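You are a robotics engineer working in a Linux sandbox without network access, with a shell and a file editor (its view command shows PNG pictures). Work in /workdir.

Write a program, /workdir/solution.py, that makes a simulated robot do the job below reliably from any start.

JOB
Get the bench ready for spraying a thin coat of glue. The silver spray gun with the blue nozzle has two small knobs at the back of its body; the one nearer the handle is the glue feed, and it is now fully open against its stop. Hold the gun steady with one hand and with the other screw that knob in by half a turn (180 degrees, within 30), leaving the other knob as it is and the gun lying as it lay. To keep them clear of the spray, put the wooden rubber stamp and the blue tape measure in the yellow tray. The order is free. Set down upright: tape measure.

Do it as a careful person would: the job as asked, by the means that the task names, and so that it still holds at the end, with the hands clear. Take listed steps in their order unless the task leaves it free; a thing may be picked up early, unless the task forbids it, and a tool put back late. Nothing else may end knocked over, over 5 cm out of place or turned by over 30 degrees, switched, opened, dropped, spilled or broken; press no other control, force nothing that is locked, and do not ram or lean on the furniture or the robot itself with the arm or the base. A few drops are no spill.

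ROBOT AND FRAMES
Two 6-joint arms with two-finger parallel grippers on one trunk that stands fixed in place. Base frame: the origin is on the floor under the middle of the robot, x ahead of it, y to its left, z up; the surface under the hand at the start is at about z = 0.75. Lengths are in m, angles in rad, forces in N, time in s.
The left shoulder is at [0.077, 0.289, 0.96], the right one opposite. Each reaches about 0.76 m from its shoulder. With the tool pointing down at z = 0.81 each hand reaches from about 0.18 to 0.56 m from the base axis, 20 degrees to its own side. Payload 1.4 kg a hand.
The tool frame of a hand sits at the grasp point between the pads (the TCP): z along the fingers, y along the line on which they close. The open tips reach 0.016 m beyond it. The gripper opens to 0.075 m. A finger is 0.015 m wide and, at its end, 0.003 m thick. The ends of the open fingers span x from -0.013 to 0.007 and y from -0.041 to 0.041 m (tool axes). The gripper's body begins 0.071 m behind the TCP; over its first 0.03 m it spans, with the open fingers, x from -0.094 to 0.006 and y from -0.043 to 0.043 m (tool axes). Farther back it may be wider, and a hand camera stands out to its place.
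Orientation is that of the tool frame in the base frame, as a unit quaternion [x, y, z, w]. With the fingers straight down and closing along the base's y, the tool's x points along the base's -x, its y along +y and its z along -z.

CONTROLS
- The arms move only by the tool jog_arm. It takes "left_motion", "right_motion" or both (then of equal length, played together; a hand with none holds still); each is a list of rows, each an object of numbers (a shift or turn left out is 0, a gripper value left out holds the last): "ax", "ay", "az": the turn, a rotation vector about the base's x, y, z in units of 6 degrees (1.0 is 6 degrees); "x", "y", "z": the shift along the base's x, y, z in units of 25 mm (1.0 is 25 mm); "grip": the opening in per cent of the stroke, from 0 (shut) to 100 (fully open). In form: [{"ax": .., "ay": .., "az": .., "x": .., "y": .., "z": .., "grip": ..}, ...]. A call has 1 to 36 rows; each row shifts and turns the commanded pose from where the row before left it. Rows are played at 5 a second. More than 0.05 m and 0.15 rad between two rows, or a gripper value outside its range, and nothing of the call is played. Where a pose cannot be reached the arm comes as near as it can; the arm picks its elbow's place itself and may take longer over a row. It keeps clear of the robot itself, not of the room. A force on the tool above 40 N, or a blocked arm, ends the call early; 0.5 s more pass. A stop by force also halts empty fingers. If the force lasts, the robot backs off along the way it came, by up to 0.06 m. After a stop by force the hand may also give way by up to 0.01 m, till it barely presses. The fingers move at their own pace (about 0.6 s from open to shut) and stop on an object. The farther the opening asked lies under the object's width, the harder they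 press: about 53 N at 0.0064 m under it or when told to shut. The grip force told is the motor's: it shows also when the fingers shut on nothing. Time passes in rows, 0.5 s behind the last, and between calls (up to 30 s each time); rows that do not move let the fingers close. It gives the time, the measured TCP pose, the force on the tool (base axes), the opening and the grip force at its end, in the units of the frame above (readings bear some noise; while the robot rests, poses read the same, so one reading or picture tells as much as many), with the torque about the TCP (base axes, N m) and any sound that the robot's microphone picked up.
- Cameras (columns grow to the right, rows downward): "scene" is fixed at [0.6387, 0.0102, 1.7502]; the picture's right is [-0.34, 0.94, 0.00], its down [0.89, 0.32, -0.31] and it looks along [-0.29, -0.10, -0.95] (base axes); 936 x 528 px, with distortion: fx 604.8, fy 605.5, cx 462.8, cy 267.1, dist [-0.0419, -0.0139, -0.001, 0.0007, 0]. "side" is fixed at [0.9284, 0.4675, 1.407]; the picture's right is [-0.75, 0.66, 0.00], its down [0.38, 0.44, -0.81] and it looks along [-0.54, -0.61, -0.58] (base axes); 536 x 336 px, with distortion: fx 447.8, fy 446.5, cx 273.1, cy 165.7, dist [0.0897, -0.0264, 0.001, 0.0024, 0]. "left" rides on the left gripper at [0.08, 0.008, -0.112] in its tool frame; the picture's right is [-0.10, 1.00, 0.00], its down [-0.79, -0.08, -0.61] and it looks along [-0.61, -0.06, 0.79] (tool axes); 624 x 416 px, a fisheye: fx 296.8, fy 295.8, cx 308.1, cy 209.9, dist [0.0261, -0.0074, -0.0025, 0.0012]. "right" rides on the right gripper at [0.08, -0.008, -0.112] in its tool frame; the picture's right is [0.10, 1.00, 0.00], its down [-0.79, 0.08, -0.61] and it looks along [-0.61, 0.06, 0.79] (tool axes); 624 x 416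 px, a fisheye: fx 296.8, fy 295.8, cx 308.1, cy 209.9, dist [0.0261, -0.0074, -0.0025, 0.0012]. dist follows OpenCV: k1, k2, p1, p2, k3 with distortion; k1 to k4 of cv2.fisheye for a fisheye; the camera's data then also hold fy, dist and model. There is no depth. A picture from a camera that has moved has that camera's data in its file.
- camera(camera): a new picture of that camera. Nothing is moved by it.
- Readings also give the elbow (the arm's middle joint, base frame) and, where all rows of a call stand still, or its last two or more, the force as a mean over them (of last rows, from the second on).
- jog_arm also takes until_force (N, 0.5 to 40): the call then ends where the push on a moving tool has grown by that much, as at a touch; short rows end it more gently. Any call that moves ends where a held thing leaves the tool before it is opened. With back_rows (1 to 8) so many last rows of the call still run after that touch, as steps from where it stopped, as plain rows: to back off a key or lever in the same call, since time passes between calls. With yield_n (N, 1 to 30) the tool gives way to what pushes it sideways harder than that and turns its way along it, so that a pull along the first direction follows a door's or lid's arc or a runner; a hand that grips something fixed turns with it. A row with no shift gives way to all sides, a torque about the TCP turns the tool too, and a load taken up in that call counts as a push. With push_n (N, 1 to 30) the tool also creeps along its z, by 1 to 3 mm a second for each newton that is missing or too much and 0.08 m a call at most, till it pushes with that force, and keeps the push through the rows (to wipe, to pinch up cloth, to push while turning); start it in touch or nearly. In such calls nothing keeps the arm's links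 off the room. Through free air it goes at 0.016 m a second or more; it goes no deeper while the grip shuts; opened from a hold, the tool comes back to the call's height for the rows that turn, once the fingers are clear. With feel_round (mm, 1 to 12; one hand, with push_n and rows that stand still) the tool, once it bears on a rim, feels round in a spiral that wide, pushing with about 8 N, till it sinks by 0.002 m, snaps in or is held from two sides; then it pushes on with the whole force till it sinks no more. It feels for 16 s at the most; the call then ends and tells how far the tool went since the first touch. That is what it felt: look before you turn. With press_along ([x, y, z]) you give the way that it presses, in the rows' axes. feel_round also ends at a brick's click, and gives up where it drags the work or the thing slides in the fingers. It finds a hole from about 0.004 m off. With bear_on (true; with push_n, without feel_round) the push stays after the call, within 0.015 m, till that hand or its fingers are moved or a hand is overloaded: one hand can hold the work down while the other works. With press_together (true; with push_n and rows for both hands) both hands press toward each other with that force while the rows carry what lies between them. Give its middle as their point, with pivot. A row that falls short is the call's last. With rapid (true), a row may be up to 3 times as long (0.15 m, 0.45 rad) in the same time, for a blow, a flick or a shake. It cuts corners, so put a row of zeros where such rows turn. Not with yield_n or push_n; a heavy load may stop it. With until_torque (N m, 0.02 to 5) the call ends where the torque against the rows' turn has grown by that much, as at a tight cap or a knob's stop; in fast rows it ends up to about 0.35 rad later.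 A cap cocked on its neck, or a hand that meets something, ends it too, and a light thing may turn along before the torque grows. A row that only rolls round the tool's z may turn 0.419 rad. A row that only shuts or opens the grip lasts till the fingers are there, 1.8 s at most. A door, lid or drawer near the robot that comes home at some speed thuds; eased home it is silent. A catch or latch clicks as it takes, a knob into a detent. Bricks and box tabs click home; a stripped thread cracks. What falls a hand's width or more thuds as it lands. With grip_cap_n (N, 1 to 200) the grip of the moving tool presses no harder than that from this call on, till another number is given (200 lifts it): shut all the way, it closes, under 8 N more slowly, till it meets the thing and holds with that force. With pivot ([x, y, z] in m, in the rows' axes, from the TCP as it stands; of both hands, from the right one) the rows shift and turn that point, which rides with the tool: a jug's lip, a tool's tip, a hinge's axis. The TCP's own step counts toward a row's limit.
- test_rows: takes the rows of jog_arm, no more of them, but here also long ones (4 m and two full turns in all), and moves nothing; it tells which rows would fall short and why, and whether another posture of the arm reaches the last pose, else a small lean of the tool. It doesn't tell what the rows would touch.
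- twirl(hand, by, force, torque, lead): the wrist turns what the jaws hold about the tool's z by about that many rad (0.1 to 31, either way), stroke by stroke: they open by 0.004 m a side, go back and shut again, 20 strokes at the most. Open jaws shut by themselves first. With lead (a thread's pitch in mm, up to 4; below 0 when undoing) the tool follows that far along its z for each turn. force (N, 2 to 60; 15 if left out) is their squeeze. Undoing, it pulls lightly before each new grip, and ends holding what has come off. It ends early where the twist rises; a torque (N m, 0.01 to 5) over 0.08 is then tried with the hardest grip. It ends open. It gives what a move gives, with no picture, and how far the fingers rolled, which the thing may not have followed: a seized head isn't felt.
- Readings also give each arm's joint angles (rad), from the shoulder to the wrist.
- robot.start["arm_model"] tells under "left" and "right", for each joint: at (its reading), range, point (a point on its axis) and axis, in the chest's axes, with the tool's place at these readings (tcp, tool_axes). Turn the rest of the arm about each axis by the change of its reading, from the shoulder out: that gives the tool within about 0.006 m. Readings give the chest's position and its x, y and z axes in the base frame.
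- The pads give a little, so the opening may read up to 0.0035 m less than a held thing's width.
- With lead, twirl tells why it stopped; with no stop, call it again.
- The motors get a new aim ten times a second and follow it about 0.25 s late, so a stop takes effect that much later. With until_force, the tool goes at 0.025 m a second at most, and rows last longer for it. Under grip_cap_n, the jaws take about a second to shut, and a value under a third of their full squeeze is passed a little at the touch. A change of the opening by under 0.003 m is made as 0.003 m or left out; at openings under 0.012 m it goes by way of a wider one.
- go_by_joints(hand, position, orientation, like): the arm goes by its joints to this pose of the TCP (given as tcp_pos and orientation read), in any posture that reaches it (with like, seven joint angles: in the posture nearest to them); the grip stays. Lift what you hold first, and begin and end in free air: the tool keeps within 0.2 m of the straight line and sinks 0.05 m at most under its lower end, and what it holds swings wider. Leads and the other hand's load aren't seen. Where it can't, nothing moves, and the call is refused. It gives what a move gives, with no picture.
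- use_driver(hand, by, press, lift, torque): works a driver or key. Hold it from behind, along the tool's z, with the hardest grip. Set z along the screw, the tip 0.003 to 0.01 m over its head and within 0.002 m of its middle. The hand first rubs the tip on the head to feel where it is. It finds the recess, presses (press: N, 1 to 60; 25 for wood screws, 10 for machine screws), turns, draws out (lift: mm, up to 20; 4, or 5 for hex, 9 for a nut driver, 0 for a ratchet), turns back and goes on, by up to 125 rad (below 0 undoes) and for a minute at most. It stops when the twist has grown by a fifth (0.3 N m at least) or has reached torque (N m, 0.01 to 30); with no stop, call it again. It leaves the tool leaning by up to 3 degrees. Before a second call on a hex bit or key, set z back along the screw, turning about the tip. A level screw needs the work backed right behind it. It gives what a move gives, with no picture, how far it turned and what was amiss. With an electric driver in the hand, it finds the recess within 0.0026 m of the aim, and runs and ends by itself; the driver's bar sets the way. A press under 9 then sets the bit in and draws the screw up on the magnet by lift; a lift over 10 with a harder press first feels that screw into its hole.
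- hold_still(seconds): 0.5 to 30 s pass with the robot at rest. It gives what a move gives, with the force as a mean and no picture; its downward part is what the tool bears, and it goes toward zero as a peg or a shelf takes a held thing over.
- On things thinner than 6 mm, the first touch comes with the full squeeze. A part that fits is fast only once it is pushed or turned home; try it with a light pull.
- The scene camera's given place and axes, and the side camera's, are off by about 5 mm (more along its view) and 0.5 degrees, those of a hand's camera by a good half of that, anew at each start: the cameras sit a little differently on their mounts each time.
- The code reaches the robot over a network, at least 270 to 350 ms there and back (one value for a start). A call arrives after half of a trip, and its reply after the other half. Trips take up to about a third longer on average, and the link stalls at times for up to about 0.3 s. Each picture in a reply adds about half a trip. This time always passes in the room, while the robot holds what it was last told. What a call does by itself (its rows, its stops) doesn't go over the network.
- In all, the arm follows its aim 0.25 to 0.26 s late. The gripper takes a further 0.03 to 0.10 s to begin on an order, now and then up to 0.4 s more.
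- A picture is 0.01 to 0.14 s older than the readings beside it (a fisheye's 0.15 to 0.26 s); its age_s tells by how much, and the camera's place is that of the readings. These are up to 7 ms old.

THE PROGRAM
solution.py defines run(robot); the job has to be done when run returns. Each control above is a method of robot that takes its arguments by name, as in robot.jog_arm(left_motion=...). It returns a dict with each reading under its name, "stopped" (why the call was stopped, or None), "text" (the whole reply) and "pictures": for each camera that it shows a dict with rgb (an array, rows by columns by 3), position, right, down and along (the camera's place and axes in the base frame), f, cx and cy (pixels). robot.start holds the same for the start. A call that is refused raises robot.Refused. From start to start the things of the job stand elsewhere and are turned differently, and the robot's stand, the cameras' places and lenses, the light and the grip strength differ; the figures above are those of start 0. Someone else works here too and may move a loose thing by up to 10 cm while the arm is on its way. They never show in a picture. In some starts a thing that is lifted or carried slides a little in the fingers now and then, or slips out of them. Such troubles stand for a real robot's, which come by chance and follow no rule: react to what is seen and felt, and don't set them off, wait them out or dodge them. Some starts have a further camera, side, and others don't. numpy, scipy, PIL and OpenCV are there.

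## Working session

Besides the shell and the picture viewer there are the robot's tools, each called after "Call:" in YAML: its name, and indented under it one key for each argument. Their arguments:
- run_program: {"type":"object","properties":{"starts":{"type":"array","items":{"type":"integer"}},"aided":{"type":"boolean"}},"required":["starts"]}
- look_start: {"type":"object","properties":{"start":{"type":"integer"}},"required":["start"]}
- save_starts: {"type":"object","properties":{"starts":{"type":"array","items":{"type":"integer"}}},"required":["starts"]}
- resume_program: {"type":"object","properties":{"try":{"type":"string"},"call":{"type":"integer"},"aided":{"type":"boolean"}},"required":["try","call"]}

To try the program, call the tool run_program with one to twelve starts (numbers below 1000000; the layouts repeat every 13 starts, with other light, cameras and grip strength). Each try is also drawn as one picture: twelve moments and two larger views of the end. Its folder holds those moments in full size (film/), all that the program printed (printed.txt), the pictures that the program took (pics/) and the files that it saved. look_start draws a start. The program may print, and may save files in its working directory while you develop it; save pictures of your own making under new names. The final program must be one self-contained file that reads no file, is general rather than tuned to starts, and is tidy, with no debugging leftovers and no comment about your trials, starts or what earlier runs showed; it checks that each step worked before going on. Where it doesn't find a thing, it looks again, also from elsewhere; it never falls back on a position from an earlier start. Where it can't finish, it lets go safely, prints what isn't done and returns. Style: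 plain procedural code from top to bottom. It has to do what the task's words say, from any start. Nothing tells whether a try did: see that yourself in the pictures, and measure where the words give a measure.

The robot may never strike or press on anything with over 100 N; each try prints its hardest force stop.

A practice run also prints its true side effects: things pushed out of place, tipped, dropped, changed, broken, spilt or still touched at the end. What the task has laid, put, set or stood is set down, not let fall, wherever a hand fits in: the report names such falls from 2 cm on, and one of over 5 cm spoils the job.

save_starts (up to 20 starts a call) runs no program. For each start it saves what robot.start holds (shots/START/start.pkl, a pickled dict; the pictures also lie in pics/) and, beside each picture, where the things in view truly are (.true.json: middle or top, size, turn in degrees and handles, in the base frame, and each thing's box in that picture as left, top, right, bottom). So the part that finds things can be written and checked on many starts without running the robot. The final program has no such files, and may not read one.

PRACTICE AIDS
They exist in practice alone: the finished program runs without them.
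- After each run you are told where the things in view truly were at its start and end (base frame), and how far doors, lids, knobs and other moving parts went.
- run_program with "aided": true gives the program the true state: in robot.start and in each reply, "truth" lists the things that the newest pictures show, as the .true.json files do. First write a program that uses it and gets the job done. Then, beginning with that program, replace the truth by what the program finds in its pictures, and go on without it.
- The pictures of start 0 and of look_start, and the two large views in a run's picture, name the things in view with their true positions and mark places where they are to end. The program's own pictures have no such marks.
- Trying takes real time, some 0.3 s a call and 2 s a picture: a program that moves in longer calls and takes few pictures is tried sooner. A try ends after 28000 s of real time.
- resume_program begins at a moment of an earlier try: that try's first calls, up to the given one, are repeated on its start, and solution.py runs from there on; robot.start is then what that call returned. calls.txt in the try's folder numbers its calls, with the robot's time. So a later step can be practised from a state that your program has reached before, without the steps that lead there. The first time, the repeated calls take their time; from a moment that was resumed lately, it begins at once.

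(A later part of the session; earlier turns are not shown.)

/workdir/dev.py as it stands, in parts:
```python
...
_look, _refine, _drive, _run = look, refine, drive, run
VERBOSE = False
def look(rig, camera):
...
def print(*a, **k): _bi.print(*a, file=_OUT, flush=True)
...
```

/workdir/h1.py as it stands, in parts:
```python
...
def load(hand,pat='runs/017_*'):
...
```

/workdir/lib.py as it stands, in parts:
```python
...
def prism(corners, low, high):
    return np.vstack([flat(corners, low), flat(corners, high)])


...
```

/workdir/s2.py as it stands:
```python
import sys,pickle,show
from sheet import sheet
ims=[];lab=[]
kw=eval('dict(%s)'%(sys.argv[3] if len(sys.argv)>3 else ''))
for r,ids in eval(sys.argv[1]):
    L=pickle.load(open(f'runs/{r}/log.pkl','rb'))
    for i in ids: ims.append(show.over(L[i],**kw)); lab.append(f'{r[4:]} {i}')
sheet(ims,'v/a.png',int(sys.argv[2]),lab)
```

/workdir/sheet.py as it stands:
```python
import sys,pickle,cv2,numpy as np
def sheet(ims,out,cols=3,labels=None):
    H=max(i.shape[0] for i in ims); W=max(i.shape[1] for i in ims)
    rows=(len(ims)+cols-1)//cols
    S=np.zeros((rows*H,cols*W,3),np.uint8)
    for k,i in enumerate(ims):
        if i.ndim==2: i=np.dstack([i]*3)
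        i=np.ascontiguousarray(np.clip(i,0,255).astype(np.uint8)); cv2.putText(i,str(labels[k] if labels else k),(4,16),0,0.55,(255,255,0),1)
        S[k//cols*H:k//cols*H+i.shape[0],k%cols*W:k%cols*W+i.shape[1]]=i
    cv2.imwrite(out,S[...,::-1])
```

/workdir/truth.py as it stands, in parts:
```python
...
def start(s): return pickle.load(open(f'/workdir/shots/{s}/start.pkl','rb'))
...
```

```bash
cd /workdir; grep -v "^  pic .* [lr] sup\|STROKE\|grip right 16" runs/022_start405/out.txt | cut -c1-260; echo -----; cut -c1-200 runs/022_start409/out.txt; grep -c "Looking" runs/022_*/out.txt; grep -h slid runs/022_*/out.txt | awk '{print $2}' | tr '\n' ' '
```

```text
SURVEY t8 pics 3 {'spray': '531 -98 20', 'tray': '282 68 113', 'tape ': '441 91 58', 'stamp': '383 -99 150'}
PLAN t8 tape measure left lean 0 spot [-40.0   0.0] 180
  pic 3 tape measure sup 0.91 sh 1.00 off [  2.9  -8.0  -4.6] [ -3.2   2.5  -2.5] z -5
  pic 4 tape measure sup 0.88 sh 1.00 off [  3.9   3.8   2.0] [ -1.5   1.9  -0.3] z -3
  pic 5 tape measure sup 0.85 sh 0.81 off [  3.6   2.1   2.4] [ -1.2   1.5  -0.6] z -0
  grip left 31.7 mm 53 N 
     slid 3
   t44 l 25 ask [ 99.0 -99.0  99.0 -99.0  -2.6 -99.0] short [251.9 -153.6 217.8 -79.6  -8.6 -960.2] mm [-69.2 -11.2   8.0] F [  0.2  -0.1  -0.5] stopped in row 12 (left hand): the held thing left the tool; the commanded pose is now the measured one 
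Looking again: the tape measure is not in the fingers.
  search 7 scene tape measure ['0.58 413 77']
  search 8 left tape measure ['0.44 176 155']
  search 9 left tape measure ['0.56 421 65']
  search 10 left tape measure ['0.76 417 65']
SURVEY t73 pics 11 {'spray': '531 -98 20', 'tray': '268 64 110', 'tape ': '417 65 11', 'stamp': '382 -99 147'}
PLAN t73 tape measure left lean 12 spot [-40.0   0.0] 180
  pic 11 tape measure sup 0.77 sh 1.00 off [  8.1   3.5 -15.9] [ -0.9   2.6  -1.8] z -8
  pic 12 tape measure sup 0.82 sh 1.00 off [  4.8   1.3   1.3] [ -0.9   3.1  -0.4] z -7
  pic 13 tape measure sup 0.75 sh 0.82 off [  5.2   2.6   2.1] [  0.3   1.7   0.5] z -5
  grip left 31.7 mm 53 N 
     slid 3
     slid 1
  pic 16 tray sup 1.00 sh 0.44 off [  6.5  -7.7  -4.6] [  0.5   1.4  -1.9] z -5
  pic 17 tray sup 0.95 sh 0.39 off [  1.6   3.4   2.0] [  0.3  -1.1   0.3] z -3
  set down: ended [ -3.6   6.0   3.3]
  search 18 scene tape measure ['0.66 272 39']
  search 19 left tape measure ['0.90 273 18']
SURVEY t144 pics 20 {'spray': '530 -99 21', 'tray': '268 64 110', 'tape ': '273 18 110', 'stamp': '383 -99 149'}
PLAN t144 stamp right lean 12 spot [ 40.0  12.0] 90
  pic 20 stamp sup 0.79 sh 1.00 off [ -3.3  -9.5  -6.4] [  1.7   4.3   3.8] z -6
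  pic 21 stamp sup 0.72 sh 1.00 off [  4.5  -0.7   7.3] [  5.2   0.3  -2.7] z 1
  pic 22 stamp sup 0.71 sh 0.97 off [  5.1   2.0   0.6] [  7.2  -1.9  -0.7] z 2
  grip right 29.0 mm 53 N 
     slid 4
     slid 10
  pic 25 tray sup 0.96 sh 0.36 off [ -2.8 -19.9  -2.5] [ -1.2  -0.8  -3.0] z -3
  pic 26 tray sup 0.97 sh 0.33 off [  4.4   4.7   2.0] [ -0.7   0.3  -1.8] z -1
  set down: ended [ -1.2  -0.2   8.8]
  search 27 scene tape measure ['0.65 272 40']
  search 28 left tape measure ['0.78 274 14']
SURVEY t212 pics 29 {'spray': '531 -98 20', 'tray': '268 64 110', 'tape ': '274 14 108', 'stamp': '231 102 15'}
  grip left 8.2 mm 36 N 
  search 52 scene tape measure ['0.66 272 40']
  search 53 left tape measure ['0.78 274 16']
SURVEY t439 pics 54 {'spray': '532 -101 20', 'tray': '268 64 110', 'tape ': '274 16 110', 'stamp': '231 101 17'}
-----
SURVEY t8 pics 3 {'spray': '542 -101 21', 'tray': '299 135 156', 'tape ': '445 -23 116', 'stamp': '274 -97 86'}
PLAN t8 tape measure left lean 24 spot [-40.0   0.0] 0
  pic 3 tape measure sup 0.91 sh 1.00 off [  3.5  -7.1   5.4] [ -0.6  -0.4  -3.2] z 5
  pic 4 tape measure sup 0.83 sh 1.00 off [ -0.7   2.4   1.4] [  1.6   0.7   0.2] z 7
  pic 5 tape measure sup 0.84 sh 1.00 off [ -2.2  -0.5   1.8] [  2.2   1.2  -0.7] z 9
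  grip left 31.7 mm 54 N 
     slid 0
     slid 5
  pic 8 tray sup 1.00 sh 0.37 off [ -0.3   3.2   1.6] [  0.1  -0.6  -2.4] z 1
  pic 9 tray sup 1.00 sh 0.47 off [ -1.1  -1.0   1.6] [ -0.1  -0.1  -0.1] z 3
  set down: ended [-12.3   7.9   7.9]
SURVEY t67 pics 11 {'spray': '542 -102 21', 'tray': '299 135 156', 'tape ': '326 131 154', 'stamp': '273 -94 88'}
PLAN t67 stamp left lean 24 spot [ 50.0   0.0] -90
  pic 11 stamp sup 0.65 sh 1.00 off [ -4.1  -2.5   5.4] [  1.1  -4.0  -2.0] z 5
  pic 12 stamp sup 0.59 sh 1.00 off [  2.1   0.3   2.7] [  1.7  -7.6   0.3] z 8
  pic 13 stamp sup 0.63 sh 1.00 off [ -1.9  -2.3  -9.1] [  0.8   5.3  -1.3] z -1
   t93 l 2 ask [  3.4  14.0  15.6 -35.5  -5.3 -20.6] short [ -1.8   9.1   5.6 -13.8  -1.8 -16.8] mm [  0.5   1.1  -5.0] F [ -2.0   5.3   2.6]  [('left hand out of reach, approached as far as the arm c
   t94 l 2 ask [ -1.6   8.4   7.8 -17.2   0.0 -18.2] short [ -1.1   8.1   7.5 -16.7  -0.1 -19.7] mm [  0.5   1.0  -4.9] F [ -0.3   1.9   1.7]  [('left hand out of reach, approached as far as the arm c
   t95 l 2 ask [  0.0   8.1   7.4 -16.7   0.0 -19.6] short [ -0.1   8.6   6.6 -16.4  -0.0 -19.7] mm [  0.2   0.7  -4.9] F [ -0.3   0.8   1.2]  [('left hand out of reach, approached as far as the arm c
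  grip left 28.6 mm 54 N 
     slid 3
     slid 0
  pic 16 tray sup 0.98 sh 0.37 off [ -5.1   2.7  -0.9] [ -0.0  -0.3  -2.4] z -1
  pic 17 tray LOST 0.57
  pic 18 tray LOST 0.60
     slid 0
     slid 3
  set down: ended [ -7.8   8.7   2.9]
Looking again: the left hand's camera does not see the tray where it was.
SURVEY t147 pics 22 {'spray': '542 -101 21', 'tray': '299 135 156', 'tape ': '326 131 154', 'stamp': '262 -88 87'}
PLAN t147 stamp left lean 12 spot [ 60.0   0.0] -90
  pic 22 stamp sup 0.70 sh 1.00 off [ -4.5   1.3   4.8] [  1.2  -1.3   0.8] z 5
  pic 23 stamp sup 0.64 sh 1.00 off [  1.4  -0.7   1.9] [  0.9  -4.0  -1.5] z 7
  pic 24 stamp sup 0.61 sh 1.00 off [  3.7   1.1   2.2] [  1.5  -8.4   0.4] z 9
  grip left 29.4 mm 54 N 
     slid 10
     slid 5
  pic 27 tray sup 0.88 sh 0.68 off [ -4.0  -0.8  -1.4] [ -0.0  -0.3  -2.6] z -2
  pic 28 tray sup 0.61 sh 0.65 off [ -1.9  -1.9   4.2] [ -2.3   1.0  -0.2] z 2
  set down: ended [-12.9   7.8   9.9]
SURVEY t215 pics 30 {'spray': '542 -102 21', 'tray': '296 137 156', 'tape ': '326 131 154', 'stamp': '222 172 59'}
  pic 30 l sup 0.71 (8) moved [ -4.0  -2.9  -0.6] corner [ 42.0  89.3 130.8] roll -47.8 w 75.0 
  pic 31 l sup 0.80 (8) moved [ -3.4  -0.5   2.0] corner [ 32.5  90.7  33.0] roll -48.5 w 75.0 
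  pic 32 l sup 0.79 (2) moved [ -2.0  -0.7   0.9] corner [ 37.7  69.4  12.6] roll -48.8 w 19.8 
  pic 33 l sup 0.79 (2) moved [  0.3  -0.8   0.4] corner [ 35.7  71.5  10.2] roll -47.9 w 19.8 
  pic 34 l sup 0.79 (2) moved [  0.3   1.6   0.2] corner [ 35.1  70.4   9.8] roll -47.9 w 19.8 
  pic 35 l sup 0.81 (2) moved [ -0.4  -0.5  -0.1] corner [ 35.0  70.9  10.0] roll -47.6 w 19.8 
  pic 36 l sup 0.72 (2) moved [ -0.7  -0.4   0.0] corner [ 39.4  59.1   2.8] roll -48.5 w 19.8 
  pic 37 l sup 0.73 (2) moved [ -0.2   1.4   0.2] corner [ 41.3  55.0   2.7] roll -48.3 w 19.8 
  pic 38 l sup 0.75 (2) moved [  0.2   0.1   0.4] corner [ 37.9  57.9  -1.1] roll -48.0 w 19.8 
  pic 39 l sup 0.70 (2) moved [ -1.1  -0.5   0.1] corner [ 41.1  56.6   0.8] roll -48.3 w 19.8 
  pic 40 l sup 0.72 (2) moved [  0.1  -1.3  -0.9] corner [ 45.3  48.3  -0.3] roll -48.7 w 19.8 
  pic 41 l sup 0.71 (2) moved [  1.0   1.4   0.2] corner [ 44.6  45.2  -1.3] roll -48.6 w 19.8 
  grip left 6.9 mm 47 N 
  pic 42 r sup 0.75 (8) moved [ -9.8  -1.8  -9.8] corner [-37.0  -0.9 115.8] roll 0.8 w 75.0 
  pic 43 r sup 0.67 (8) moved [  0.8   1.0  -0.1] corner [-44.1  -2.2  46.2] roll 0.7 w 75.0 
  pic 44 r sup 0.48 (2) moved [  0.4   2.9   1.9] corner [-29.3  -8.0   6.7] roll 28.1 w 75.0 
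  pic 45 r sup 0.64 (2) moved [  0.0  -3.8  -0.8] corner [-27.1   5.1  13.1] roll -7.7 w 75.0 
  pic 46 r sup 0.57 (2) moved [  1.5  -0.9  -0.4] corner [-27.2   2.3  -6.2] roll -8.0 w 75.0 
  pic 47 r sup 0.60 (2) moved [ -0.4   1.9   0.3] corner [-16.9  -1.0  -5.9] roll -7.9 w 75.0 
  pic 48 r sup 0.60 (2) moved [ -0.9   0.5   0.3] corner [-16.3  -1.6  -3.4] roll -7.8 w 75.0 
  grip right 16.5 mm 16 N 
STROKE asked 36.0 turned 35.9 sum 35.9 bend [ -0.0   3.8   0.8   1.9  13.5  -1.8]
  pic 49 r sup 0.60 (2) moved [  0.5   0.6  -0.9] corner [-28.5  -1.7  -4.8] roll -8.0 w 74.9 
  pic 50 r sup 0.58 (2) moved [ -0.8  -0.1   0.6] corner [-18.0  -1.1  -6.7] roll -7.8 w 74.9 
  pic 51 r sup 0.64 (2) moved [  1.1  -0.9  -0.5] corner [-17.6   1.1  -3.0] roll -8.2 w 74.9 
  grip right 16.5 mm 16 N 
STROKE asked 36.0 turned 35.4 sum 71.2 bend [ -0.0   3.8   0.8   1.9  13.5  -1.8]
  pic 52 r sup 0.58 (2) moved [  0.2  -0.8  -0.2] corner [-26.0   0.1  -5.3] roll -7.9 w 74.7 
  pic 53 r sup 0.62 (2) moved [  0.3   0.2   0.2] corner [-17.0   0.5  -2.7] roll -8.1 w 74.7 
  grip right 16.5 mm 16 N 
STROKE asked 36.0 turned 35.5 sum 106.7 bend [ -0.0   3.8   0.8   1.9  13.5  -1.8]
  pic 54 r sup 0.61 (2) moved [ -0.6   0.8  -1.1] corner [-28.0  -1.2  -4.6] roll -8.1 w 74.7 
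  pic 55 r sup 0.59 (2) moved [  0.3  -0.3   0.9] corner [-18.1  -0.7  -4.9] roll -8.2 w 74.7 
  grip right 16.6 mm 16 N 
STROKE asked 36.0 turned 35.6 sum 142.3 bend [ -0.0   3.8   0.8   1.9  13.5  -1.8]
  pic 56 r sup 0.63 (2) moved [  0.0  -0.2  -0.7] corner [-25.2   0.1  -5.2] roll -7.7 w 75.0 
  pic 57 r sup 0.61 (2) moved [ -0.2  -0.6   0.6] corner [-18.2  -0.6  -5.5] roll -8.1 w 75.0 
  grip right 16.6 mm 16 N 
STROKE asked 36.0 turned 35.8 sum 178.1 bend [ -0.0   3.8   0.8   1.9  13.5  -1.8]
SURVEY t474 pics 59 {'spray': '535 -101 23', 'tray': '296 137 156', 'tape ': '326 131 153', 'stamp': '223 172 58'}
runs/022_start303/out.txt:0
runs/022_start307/out.txt:0
runs/022_start400/out.txt:0
runs/022_start401/out.txt:0
runs/022_start402/out.txt:0
runs/022_start403/out.txt:0
runs/022_start404/out.txt:0
runs/022_start405/out.txt:1
runs/022_start406/out.txt:0
runs/022_start407/out.txt:0
runs/022_start408/out.txt:0
runs/022_start409/out.txt:1
2 2 2 2 1 1 1 0 0 0 4 0 2 4 0 0 2 3 0 0 0 0 1 0 1 2 6 6 3 3 1 4 10 1 2 8 1 3 2 2 9 0 3 2 12 0 5 3 0 0 3 10 5 
```

View /workdir/runs/022_start405/film.png

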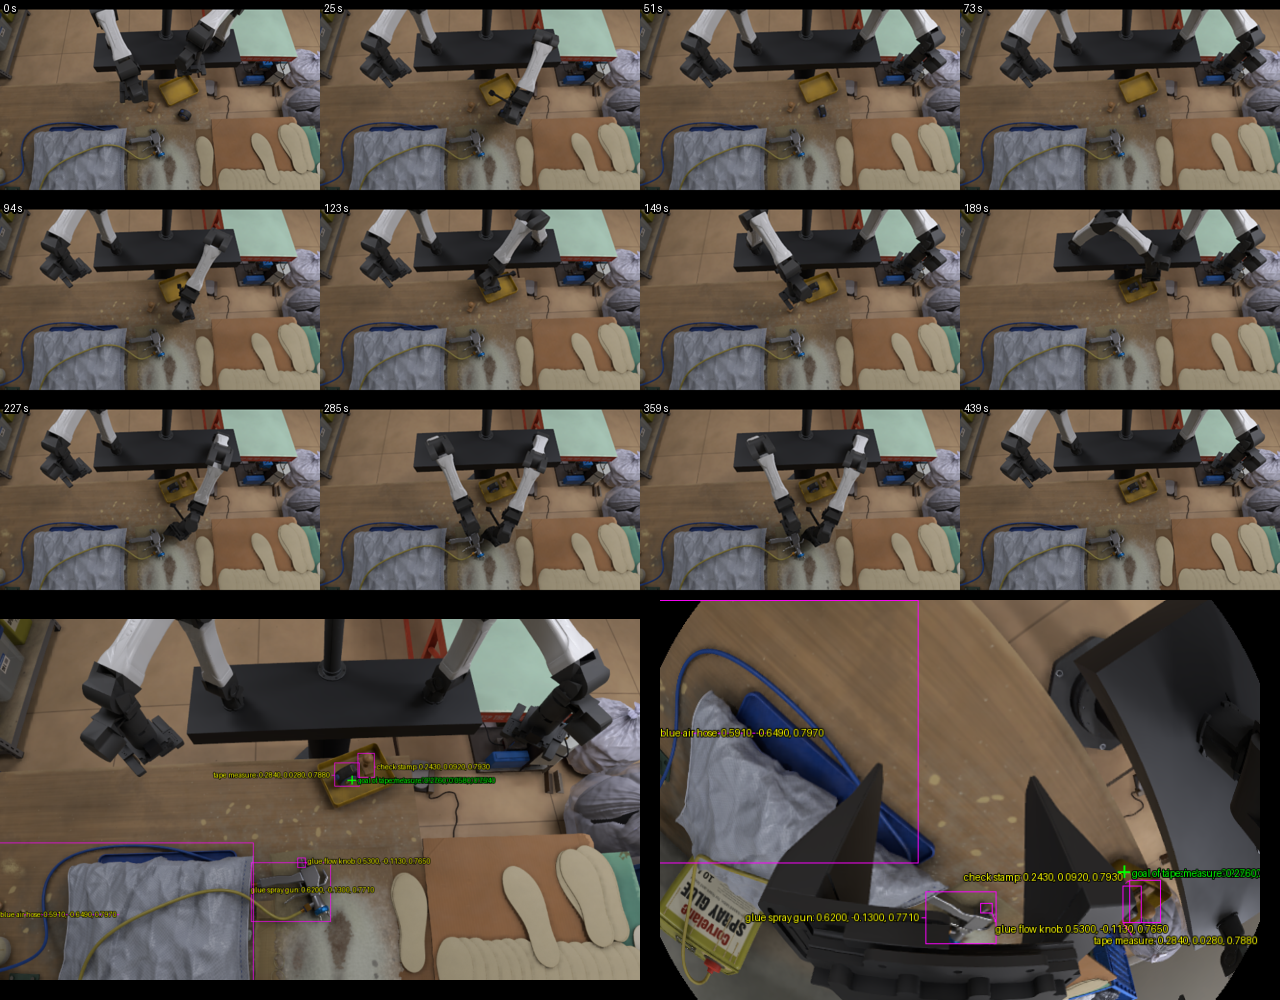

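```bash
cd /workdir; cat show.py | head -40; python3 s2.py "[('022_start405',(3,5,9,10,11,12,13,19))]" 2 "z=0.95,gain=1.5"
```

```text
import sys,pickle,cv2,numpy as np; from sheet import sheet
def over(e,z=1.5,gain=1.5,fits=True,crop=None):
    im=e['cam']['rgb']; o=np.zeros(2)
    if crop: im=im[crop[1]:crop[3],crop[0]:crop[2]]; o=np.array(crop[:2])
    im=np.ascontiguousarray(np.clip(cv2.resize(im,None,fx=z,fy=z,interpolation=cv2.INTER_CUBIC)*gain,0,255).astype(np.uint8))
    if fits:
        for f in e.get('chosen') or e['fits']:
            for u in f['pixels']-o: cv2.circle(im,tuple(np.round((u+0.5)*z-0.5).astype(int).tolist()),1,(0,255,0) if f['support']>0.45 else (255,0,0),-1)
    return im
if __name__=='__main__':
    L=pickle.load(open(f'runs/{sys.argv[1]}/log.pkl','rb')); ids=eval(sys.argv[2]); kw=eval('dict(%s)'%(sys.argv[4] if len(sys.argv)>4 else ''))
    sheet([over(L[i],**kw) for i in ids],'v/a.png',int(sys.argv[3]),ids)
```

View /workdir/v/a.png

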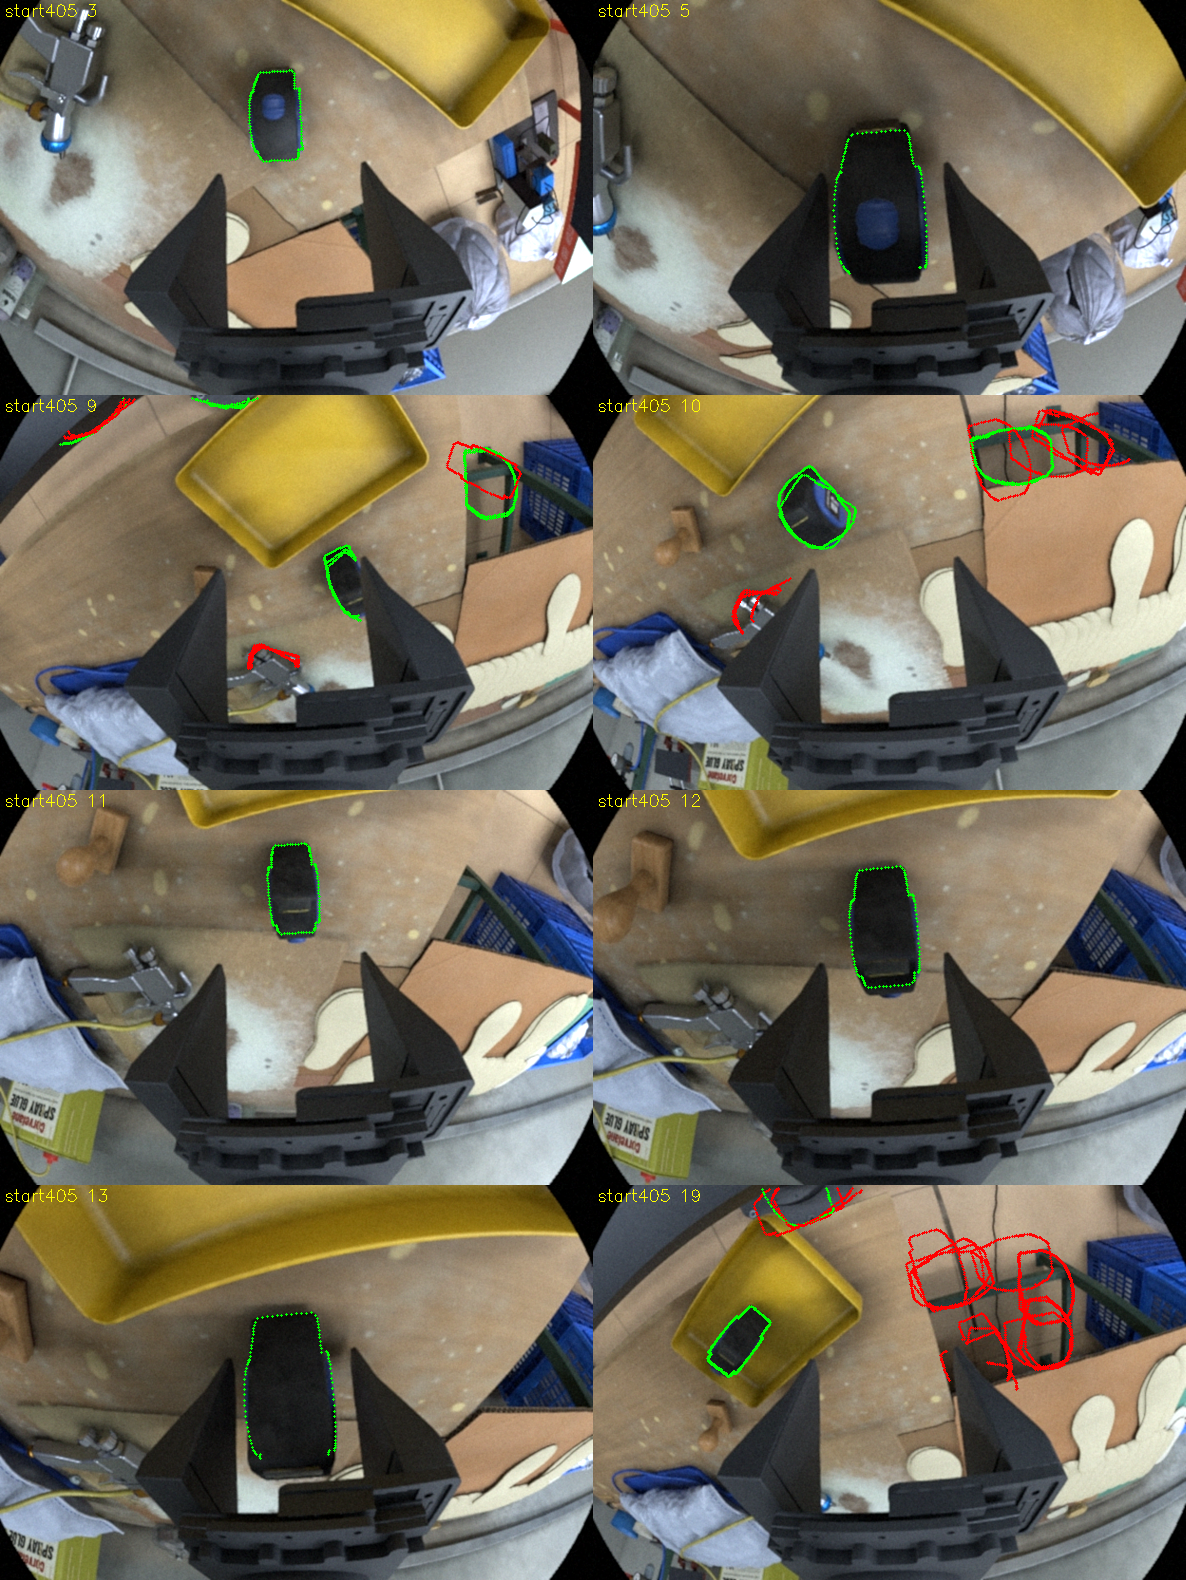

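```bash
cd /workdir; python3 s2.py "[('022_start409',(13,17,27,28))]" 2 "z=0.95,gain=1.3"; python3 - <<'E'
import pickle
L=pickle.load(open('runs/022_start409/log.pkl','rb'))
for i in (17,18,28):
    print(i,[(round(f['support'],2),round(f['share'],2)) for f in L[i]['fits']])
E
sed -i 's/^VERBOSE = False/VERBOSE = True/' dev.py; cat src/[a-z]_*.py dev.py > solution.py
```

```text
17 [(np.float64(0.47), np.float64(0.75)), (np.float64(0.57), np.float64(0.46)), (np.float64(0.42), np.float64(0.47)), (np.float64(0.48), np.float64(0.59)), (np.float64(0.41), np.float64(0.45)), (np.float64(0.55), np.float64(0.49)), (np.float64(0.57), np.float64(0.45)), (np.float64(0.14), np.float64(0.52)), (np.float64(0.11), np.float64(0.57)), (np.float64(0.47), np.float64(0.74)), (np.float64(0.47), np.float64(0.75)), (np.float64(0.07), np.float64(0.68)), (np.float64(0.48), np.float64(0.62))]
18 [(np.float64(0.47), np.float64(0.75)), (np.float64(0.57), np.float64(0.46)), (np.float64(0.4), np.float64(0.47)), (np.float64(0.48), np.float64(0.59)), (np.float64(0.4), np.float64(0.47)), (np.float64(0.55), np.float64(0.49)), (np.float64(0.6), np.float64(0.44)), (np.float64(0.14), np.float64(0.58)), (np.float64(0.1), np.float64(0.57)), (np.float64(0.46), np.float64(0.74)), (np.float64(0.47), np.float64(0.75)), (np.float64(0.09), np.float64(0.7)), (np.float64(0.47), np.float64(0.63))]
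28 [(np.float64(0.61), np.float64(0.65)), (np.float64(0.63), np.float64(0.45)), (np.float64(0.61), np.float64(0.65)), (np.float64(0.61), np.float64(0.65)), (np.float64(0.61), np.float64(0.65)), (np.float64(0.27), np.float64(0.62)), (np.float64(0.28), np.float64(0.75)), (np.float64(0.06), np.float64(0.55)), (np.float64(0.42), np.float64(0.63)), (np.float64(0.28), np.float64(0.63)), (np.float64(0.39), np.float64(0.76)), (np.float64(0.56), np.float64(0.64)), (np.float64(0.22), np.float64(0.77))]
```

View /workdir/v/a.png

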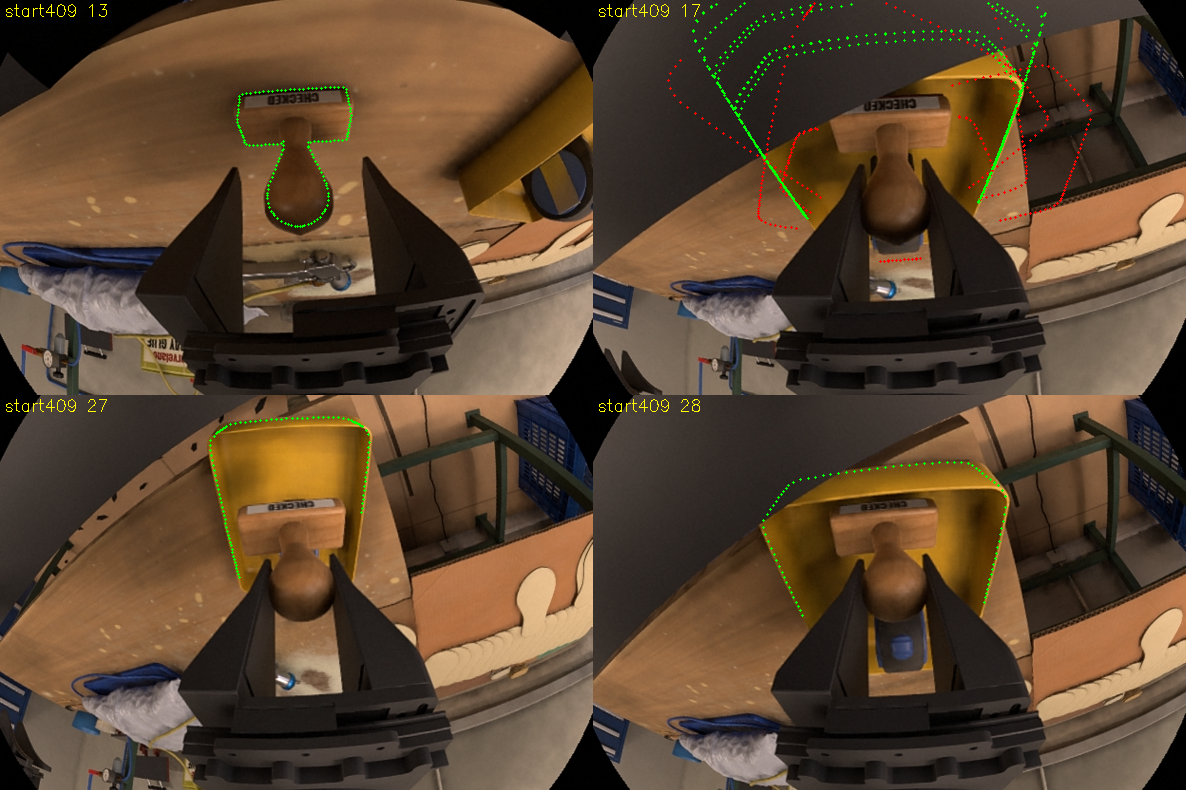

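Call:
run_program:
  starts: [409]

```text
start 409: the program ran to its end; ended at 360 s after 151 calls; force stops 0; side effects: none; picture: runs/023_start409/film.png
truly, at the start (base frame, m): glue spray gun middle [0.618, -0.128, 0.771], turned 21.0 degrees; glue flow knob middle [0.527, -0.111, 0.765], turned to 360.0 degrees (shut 0.0, open 360.0); check stamp middle [0.27, -0.099, 0.789], turned -93.0 degrees; pad tray top [0.295, 0.134, 0.754], turned -24.0 degrees; tape measure middle [0.441, -0.027, 0.783], turned 116.0 degrees; heel pad tray middle [0.295, 0.134, 0.77], turned -24.0 degrees; spray width knob middle [0.527, -0.088, 0.765], turned to 180.0 degrees (shut 0.0, open 180.0); medium foam insole middle [0.696, 0.176, 0.755], turned -179.0 degrees; medium foam insole middle [0.7, 0.179, 0.758], turned -180.0 degrees; blue air hose middle [0.591, -0.649, 0.797]; spray gun trigger middle [0.624, -0.126, 0.771], turned to -0.0 degrees (shut 0.0, open 16.0)
truly, at the end (base frame, m): glue spray gun middle [0.619, -0.129, 0.771], turned 21.0 degrees; glue flow knob middle [0.528, -0.112, 0.765], turned to 186.3 degrees (shut 0.0, open 360.0); check stamp middle [0.24, 0.157, 0.793], turned -115.0 degrees; pad tray top [0.295, 0.134, 0.754], turned -24.0 degrees; tape measure middle [0.326, 0.12, 0.787], turned 157.0 degrees; heel pad tray middle [0.295, 0.134, 0.77], turned -24.0 degrees; blue air hose middle [0.591, -0.649, 0.797]
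truly, parts that move: glue flow knob turns from 0 (shut) to 360 (open) degrees: 360 at the start, 186.3 to 360 on the way, 186.3 at the end; spray width knob turns from 0 (shut) to 180 (open) degrees: 180 at the start, 180 to 180 on the way, 180 at the end; spray gun trigger turns from 0 (shut) to 16 (open) degrees: -0 at the start, -0 to -0 on the way, -0 at the end
```

```bash
cd /workdir; cut -c1-230 runs/023_start409/out.txt | sed -n 1,75p; cat > k2.py <<'E'
import pickle,sys
from lib import *
from sheet import sheet
ims=[]
box=prism([(-60,-360),(-60,360),(150,360),(150,-360)],880,930)
for s in (200,203,206,209):
    st=pickle.load(open(f'shots/{s}/start.pkl','rb'))
    print(s,st['chest position'],list(st['pictures']))
    ims.append(np.clip(st['pictures']['scene']['rgb']*1.6,0,255).astype(np.uint8))
sheet(ims,'v/a.png',2)
E
python3 k2.py
```

```text
   t4 l 11 ask [-99.0 -99.0  99.0  84.2  -5.7 -99.0] short [  4.0   1.2  -2.0  -0.2  -4.4  -2.6] mm [  1.6  -1.1  -0.0] F [ -1.8  -2.2  -1.3]  
   t8 r 7 ask [ 79.1 -41.8  99.0 -99.0  -9.9 -99.0] short [  1.6   5.8  -0.1  -4.7   4.4   3.9] mm [  0.9  -0.8  -1.3] F [ -2.1   1.5  -1.3]  
SURVEY t8 pics 3 {'spray': '542 -101 21', 'tray': '299 135 156', 'tape ': '445 -23 115', 'stamp': '273 -97 86'}
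PLAN t8 tape measure left lean 24 spot [-40.0   0.0] 0
   t19 l 16 ask [ 99.0  99.0 -99.0 -99.0 -99.0  99.0] short [ -0.4 -11.4  18.6  -8.7   2.3   0.8] mm [ -1.3   1.7   0.3] F [  5.8  -4.3  -0.1]  
  pic 3 tape measure sup 0.93 sh 1.00 off [  3.6  -7.4   5.4] [ -0.9  -0.6  -2.2] z 5
   t22 l 4 ask [  4.7  64.8  73.2 -99.0  -9.9 -30.2] short [ -2.2  -6.5  -0.3  -4.8  -4.5  -3.7] mm [  1.9  -1.0   3.5] F [ -1.9   1.8  -0.8]  
  pic 4 tape measure sup 0.84 sh 1.00 off [ -1.0   2.6   1.3] [  1.3   0.6  -0.0] z 7
   t25 l 6 ask [ -5.1  66.1  99.0 -99.0  -5.7  -6.7] short [ -1.6   1.5  -0.4  -4.0  -1.3  -3.7] mm [  1.2  -0.0  -0.4] F [ -3.0   2.6   0.1]  
  pic 5 tape measure sup 0.84 sh 1.00 off [ -2.2  -0.2   1.8] [  2.6   1.3  -0.5] z 8
   t28 l 2 ask [  1.3  -3.0   0.0   6.8  -3.2  -9.5] short [ -0.7  -1.8  -6.0   5.1  -1.5  -2.1] mm [  1.1  -0.6   2.3] F [  4.6  -3.5  -1.7]  
   t30 l 2 ask [  0.0  -3.3  -3.9   0.0   0.0   0.0] short [  2.5   6.7  -8.4   4.9   1.7   0.6] mm [ -0.2  -1.1  -1.1] F [  2.2  -2.6   0.8]  
  grip left 31.7 mm 54 N 
   t34 l 6 ask [  0.0 -93.7 -99.0  99.0   0.0   0.0] short [  0.5 -11.6 -23.4  -2.0  -0.3  -0.2] mm [  6.6  -5.8  12.5] F [  1.5  -0.5  -2.9]  
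     slid 47
   t38 l 5 ask [  0.5 -41.6 -99.0  99.0  -0.3  -0.2] short [  1.3 -20.2  -5.2 -16.0  -1.5   1.1] mm [  4.4  -4.8  12.0] F [ -7.9   6.1  -5.2]  
   t41 l 10 ask [-75.2 -99.0  99.0 -99.0  99.0  99.0] short [ -0.6  -1.6 -14.7  -8.3   1.7   1.6] mm [  5.9  -3.6   5.2] F [ -0.2   0.4  -1.9]  
     slid 47
  pic 8 tray sup 1.00 sh 0.33 off [ -0.1   4.1  -0.1] [ -0.1  -0.9  -2.4] z -0
   t44 l 2 ask [  0.0   0.0   5.8 -26.6   0.0 -39.4] short [ -2.7  -0.5 -16.0  -9.7   0.6  -2.9] mm [  6.9  -3.5   5.2] F [ -1.4   0.9  -2.1]  
   t46 l 2 ask [ -6.1  -6.0 -10.0 -16.6   0.0   0.0] short [  0.5  -4.2  -6.4 -10.3   3.7   2.3] mm [  4.2  -2.5   3.7] F [  2.3  -2.1  -0.9]  
   t48 l 2 ask [  0.0  -4.7  -5.4 -11.7   0.0   0.0] short [  1.3  -3.9  -9.6 -10.7  -1.0  -0.6] mm [  4.6  -3.9   4.5] F [  3.6  -3.3  -2.2]  
   t51 l 5 ask [ -0.1  78.8  99.0 -99.0  -7.5  -5.8] short [ -2.3 -11.3 -12.8 -10.4   1.4   2.7] mm [  7.6  -4.3   7.4] F [ -1.1   0.6  -3.5]  
  pic 9 tray sup 1.00 sh 0.38 off [ -0.7  -0.6   1.8] [  0.2   0.2   0.1] z 1
   t53 l 2 ask [  0.0   0.0 -12.7 -14.1   0.0   0.0] short [ -3.5  -0.7 -11.4 -14.5  -0.9  -0.8] mm [  7.0  -3.7   4.0] F [  0.5   0.1  -3.0]  
   t55 l 2 ask [  0.0  -3.2 -12.2 -13.5   0.0   0.0] short [ -2.1   4.2 -12.1 -12.7  -1.7  -1.0] mm [  6.1  -3.7   2.6] F [  0.3   0.2  -0.9]  
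   t57 l 2 ask [ -4.1   0.0  -7.2 -18.7   0.0   0.0] short [  1.0   0.2  -7.5 -10.6   4.6   0.5] mm [  4.6  -2.7   2.6] F [ -1.0   0.6  -1.3]  
   t59 l 4 ask [  1.2  44.1  18.1 -75.3   7.1   6.0] short [  0.2  19.7   0.9 -49.3   6.0   3.8] mm [  7.7  -4.4  -3.4] F [ -0.7   1.0   4.6]  
   t62 l 4 ask [  0.2  38.4  12.8 -80.1   6.0   3.8] short [  0.2  32.1   7.6 -32.5   7.0   2.7] mm [  0.9   0.6  -9.8] F [ -0.7  -1.8   9.4]  
   t64 l 2 ask [  0.0   0.0   0.0   0.0   0.0   0.0] short [ -0.3   2.1  -0.6   0.3  -0.4   1.9] mm [ -0.1   0.0  -0.5] F [  2.8  -1.7   1.2]  
  set down: ended [ -0.7  -1.1  48.4]
   t68 l 5 ask [ -0.0 -99.0 -99.0  99.0  -0.0  -0.0] short [  0.5   8.3 -10.1   2.6   2.0   0.0] mm [  1.9  -1.1   0.3] F [  2.9  -3.4   0.8]  
   t73 l 12 ask [-99.0  -3.6 -99.0  99.0 -60.8 -99.0] short [  4.7  -2.5  -5.6   1.0   0.7   2.5] mm [  1.6  -0.4   2.0] F [ -1.2   0.1  -1.8]  
SURVEY t73 pics 11 {'spray': '542 -102 21', 'tray': '299 135 156', 'tape ': '330 126 155', 'stamp': '273 -96 88'}
PLAN t73 stamp left lean 12 spot [ 50.0   0.0] -90
   t85 l 17 ask [ 99.0  99.0 -99.0 -95.9  99.0  99.0] short [ -2.1  -6.3   4.2  -2.8   4.9   1.5] mm [  1.6   0.8   1.6] F [ -1.3   3.2  -2.5]  
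  pic 11 stamp sup 0.72 sh 1.00 off [ -4.7  -1.3   5.5] [  1.0  -1.8  -1.5] z 5
   t88 l 4 ask [  8.8   8.0  99.0 -99.0   3.7 -13.0] short [ -2.4 -10.2  10.4  -3.3  -0.7  -3.4] mm [  0.3   1.7   1.8] F [  0.7  -0.2  -0.6]  
  pic 12 stamp sup 0.64 sh 1.00 off [  1.6  -0.6   2.5] [  0.6  -4.4  -1.0] z 8
   t92 l 6 ask [ -4.6  57.8  99.0 -99.0  -2.8 -22.4] short [ -3.4   7.1  -3.2  -6.5   1.9  -7.0] mm [  2.4  -0.2  -2.3] F [ -0.5  -1.8  -0.5]  
  pic 13 stamp sup 0.62 sh 1.00 off [  3.4  -1.7   1.2] [ -1.1  -8.3  -0.8] z 9
   t95 l 2 ask [ -7.7   4.1  -3.0 -19.1   0.0 -23.5] short [ -4.0   4.2  -2.6  -2.0  -1.2  -3.9] mm [  1.8   0.3  -1.2] F [ -0.3  -0.1  -0.8]  
   t97 l 2 ask [ -4.1   3.5   0.0  -4.1   0.0   0.0] short [ -3.5  -2.9  -1.0  -1.2  -0.4  -1.8] mm [  1.9  -0.2   1.5] F [  1.9  -3.3  -1.5]  
   t99 l 2 ask [ -3.6   0.0  -6.4   3.0   0.0   0.0] short [ -2.7  -0.7  -4.0   1.2  -0.0  -1.1] mm [  1.6  -0.4   1.2] F [  0.0   0.5  -0.2]  
  grip left 29.0 mm 54 N 
   t104 l 8 ask [ -0.0 -84.0 -99.0  99.0  -0.0  -0.0] short [ -1.6  -1.4   1.0  -4.3  -0.6  -2.0] mm [  1.0  -0.4   0.4] F [ -0.3  -0.1  -0.4]  
     slid 6
   t106 l 2 ask [ -1.6  -0.2 -26.1  21.5  -0.6  -2.0] short [ -1.8  -1.2   1.0  -5.7   1.3  -2.5] mm [  1.5  -0.5   0.3] F [ -3.7  10.2  -4.2]  
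   t111 l 13 ask [-99.0 -99.0  99.0 -99.0 -99.0 -99.0] short [  7.7   9.2  -4.1   0.3   4.1   3.3] mm [ -0.1  -1.5  -1.0] F [  0.8   0.5   0.8]  
     slid 1
  pic 16 tray sup 0.90 sh 0.69 off [ -4.5  -0.5  -1.3] [ -0.8   0.2  -2.7] z -2
   t114 l 2 ask [  0.0   0.0   0.0   9.3 -14.9 -42.7] short [ -0.3   1.0   0.1  -1.4   0.4  -3.7] mm [  0.4   0.1  -0.2] F [  0.6  -0.8  -0.2]  
   t117 l 10 ask [ -1.7  99.0  99.0 -99.0  -6.1  -9.3] short [ -5.2  -3.8  -4.0  -2.8  -3.9  -2.7] mm [  2.7  -1.2   1.7] F [ -0.7  -0.4  -2.4]  
  pic 17 tray sup 0.71 sh 0.68 off [ -1.5  -0.2   4.3] [  1.8  -1.2   0.1] z 3
   t120 l 2 ask [ 25.4   0.0  -5.3   0.0  26.0  21.0] short [ -3.4   2.6  -6.4   1.9   1.6   3.0] mm [  2.0  -0.4   0.7] F [  3.0  -0.4  -0.1]  
   t122 l 4 ask [  5.6  48.6  24.9 -76.5  16.4  11.5] short [ -0.7   8.8   3.2 -21.6   6.4  -0.4] mm [  2.8  -0.7  -2.3] F [  2.0  -0.2   5.7]  
   t124 l 3 ask [ -0.7  32.5  14.8 -56.9   6.4  -0.4] short [ -1.6  30.5  14.3 -52.5   5.4  -0.7] mm [  2.4  -0.3  -8.8] F [ -1.0   3.1  10.6]  
   t126 l 2 ask [  0.0   0.0   0.0   0.0   0.0   0.0] short [  3.9   3.4  -1.2   1.6   3.7   5.6] mm [ -0.6  -0.2  -0.5] F [  0.9  -0.5   2.4]  
  set down: ended [ -1.9   0.4   0.9]
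   t131 l 7 ask [ -0.0 -99.0 -99.0  99.0  -0.0   0.0] short [  1.3  12.0  -9.7   3.3   2.6   5.5] mm [  1.2  -1.1  -0.2] F [ -0.6   1.6   0.7]  
   t135 l 11 ask [-99.0  99.0 -99.0  99.0 -56.1 -99.0] short [ -3.9  -3.7  -3.7   0.4  -2.0  -6.1] mm [  0.3   1.1   1.7] F [  2.3   1.3  -0.3]  
SURVEY t135 pics 19 {'spray': '542 -102 21', 'tray': '299 135 156', 'tape ': '330 126 157', 'stamp': '243 162 63'}
   t145 l 16 ask [ 99.0  99.0 -99.0 -99.0 -99.0  99.0] short [  0.6   8.9  -4.9  -4.0  -0.2  -3.4] mm [  1.1  -0.8  -2.4] F [ -1.4   0.9  -1.3]  
  pic 19 l sup 0.67 (8) moved [ -3.4  -2.9  -1.6] corner [ 46.0  89.1 129.4] roll -49.1 w 74.9 
   t150 l 6 ask [ -0.4  99.0  66.0 -99.0 -27.2 -36.2] short [ -0.3   3.0  -4.8   4.5  -2.2  -4.9] mm [  0.1  -0.1  -0.7] F [ -0.9  -0.3  -1.1]  
  pic 20 l sup 0.75 (8) moved [ -3.7  -0.5   2.7] corner [ 40.4  86.0  33.6] roll -49.7 w 74.9 
   t155 l 4 ask [ 27.4  94.1 -99.0  -1.3  17.1  10.5] short [  1.7   5.8 -18.9   9.1   4.5  -0.3] mm [  3.3  -1.9   1.5] F [ -3.7   0.8  -0.9]  
  pic 21 l sup 0.77 (2) moved [ -1.9  -0.7   1.1] corner [ 42.7  67.4  14.2] roll -49.9 w 20.3 
   t158 l 3 ask [ 18.0  60.1 -88.8  20.6  18.0   8.0] short [  3.4   1.4  -7.6   7.9   3.6   2.1] mm [  0.1  -1.8   0.5] F [  1.5  -1.0  -0.7]  
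  pic 22 l sup 0.71 (2) moved [ -0.1   0.1  -0.0] corner [ 47.3  53.0   5.5] roll -50.0 w 20.3 
   t160 l 4 ask [ 12.8  49.4 -69.6  17.9  11.4   8.7] short [  2.9   6.9 -11.8  11.2   3.0   5.0] mm [  0.0  -1.6  -1.6] F [ -1.3   1.2  -0.4]  
  pic 23 l sup 0.71 (2) moved [ -0.6  -1.0  -0.0] corner [ 51.2  44.0  -0.6] roll -50.1 w 20.3 
  grip left 8.3 mm 34 N 
   t168 l 17 ask [  4.8  34.9 -99.0  99.0  13.3  11.3] short [  1.1  -6.3  -6.2  -2.7  -0.6  10.6] mm [  2.7  -2.4   6.5] F [  4.8  -1.5  -1.9]  
   t170 l 2 ask [  0.0  -5.0  -7.6  -2.4  -4.4   9.9] short [  0.5  -6.4  -4.2  -8.7  -5.4  11.7] mm [  2.8  -2.9   7.0] F [ -2.3   2.3  -0.5]  
200 [-0.0, 0.0001, 0.9601] ['scene', 'right', 'left', 'side']
203 [-0.0001, 0.0, 0.96] ['scene', 'right', 'left', 'side']
206 [0.0002, 0.0, 0.9599] ['scene', 'right', 'left', 'side']
209 [-0.0003, 0.0001, 0.9599] ['scene', 'right', 'left', 'side']
```

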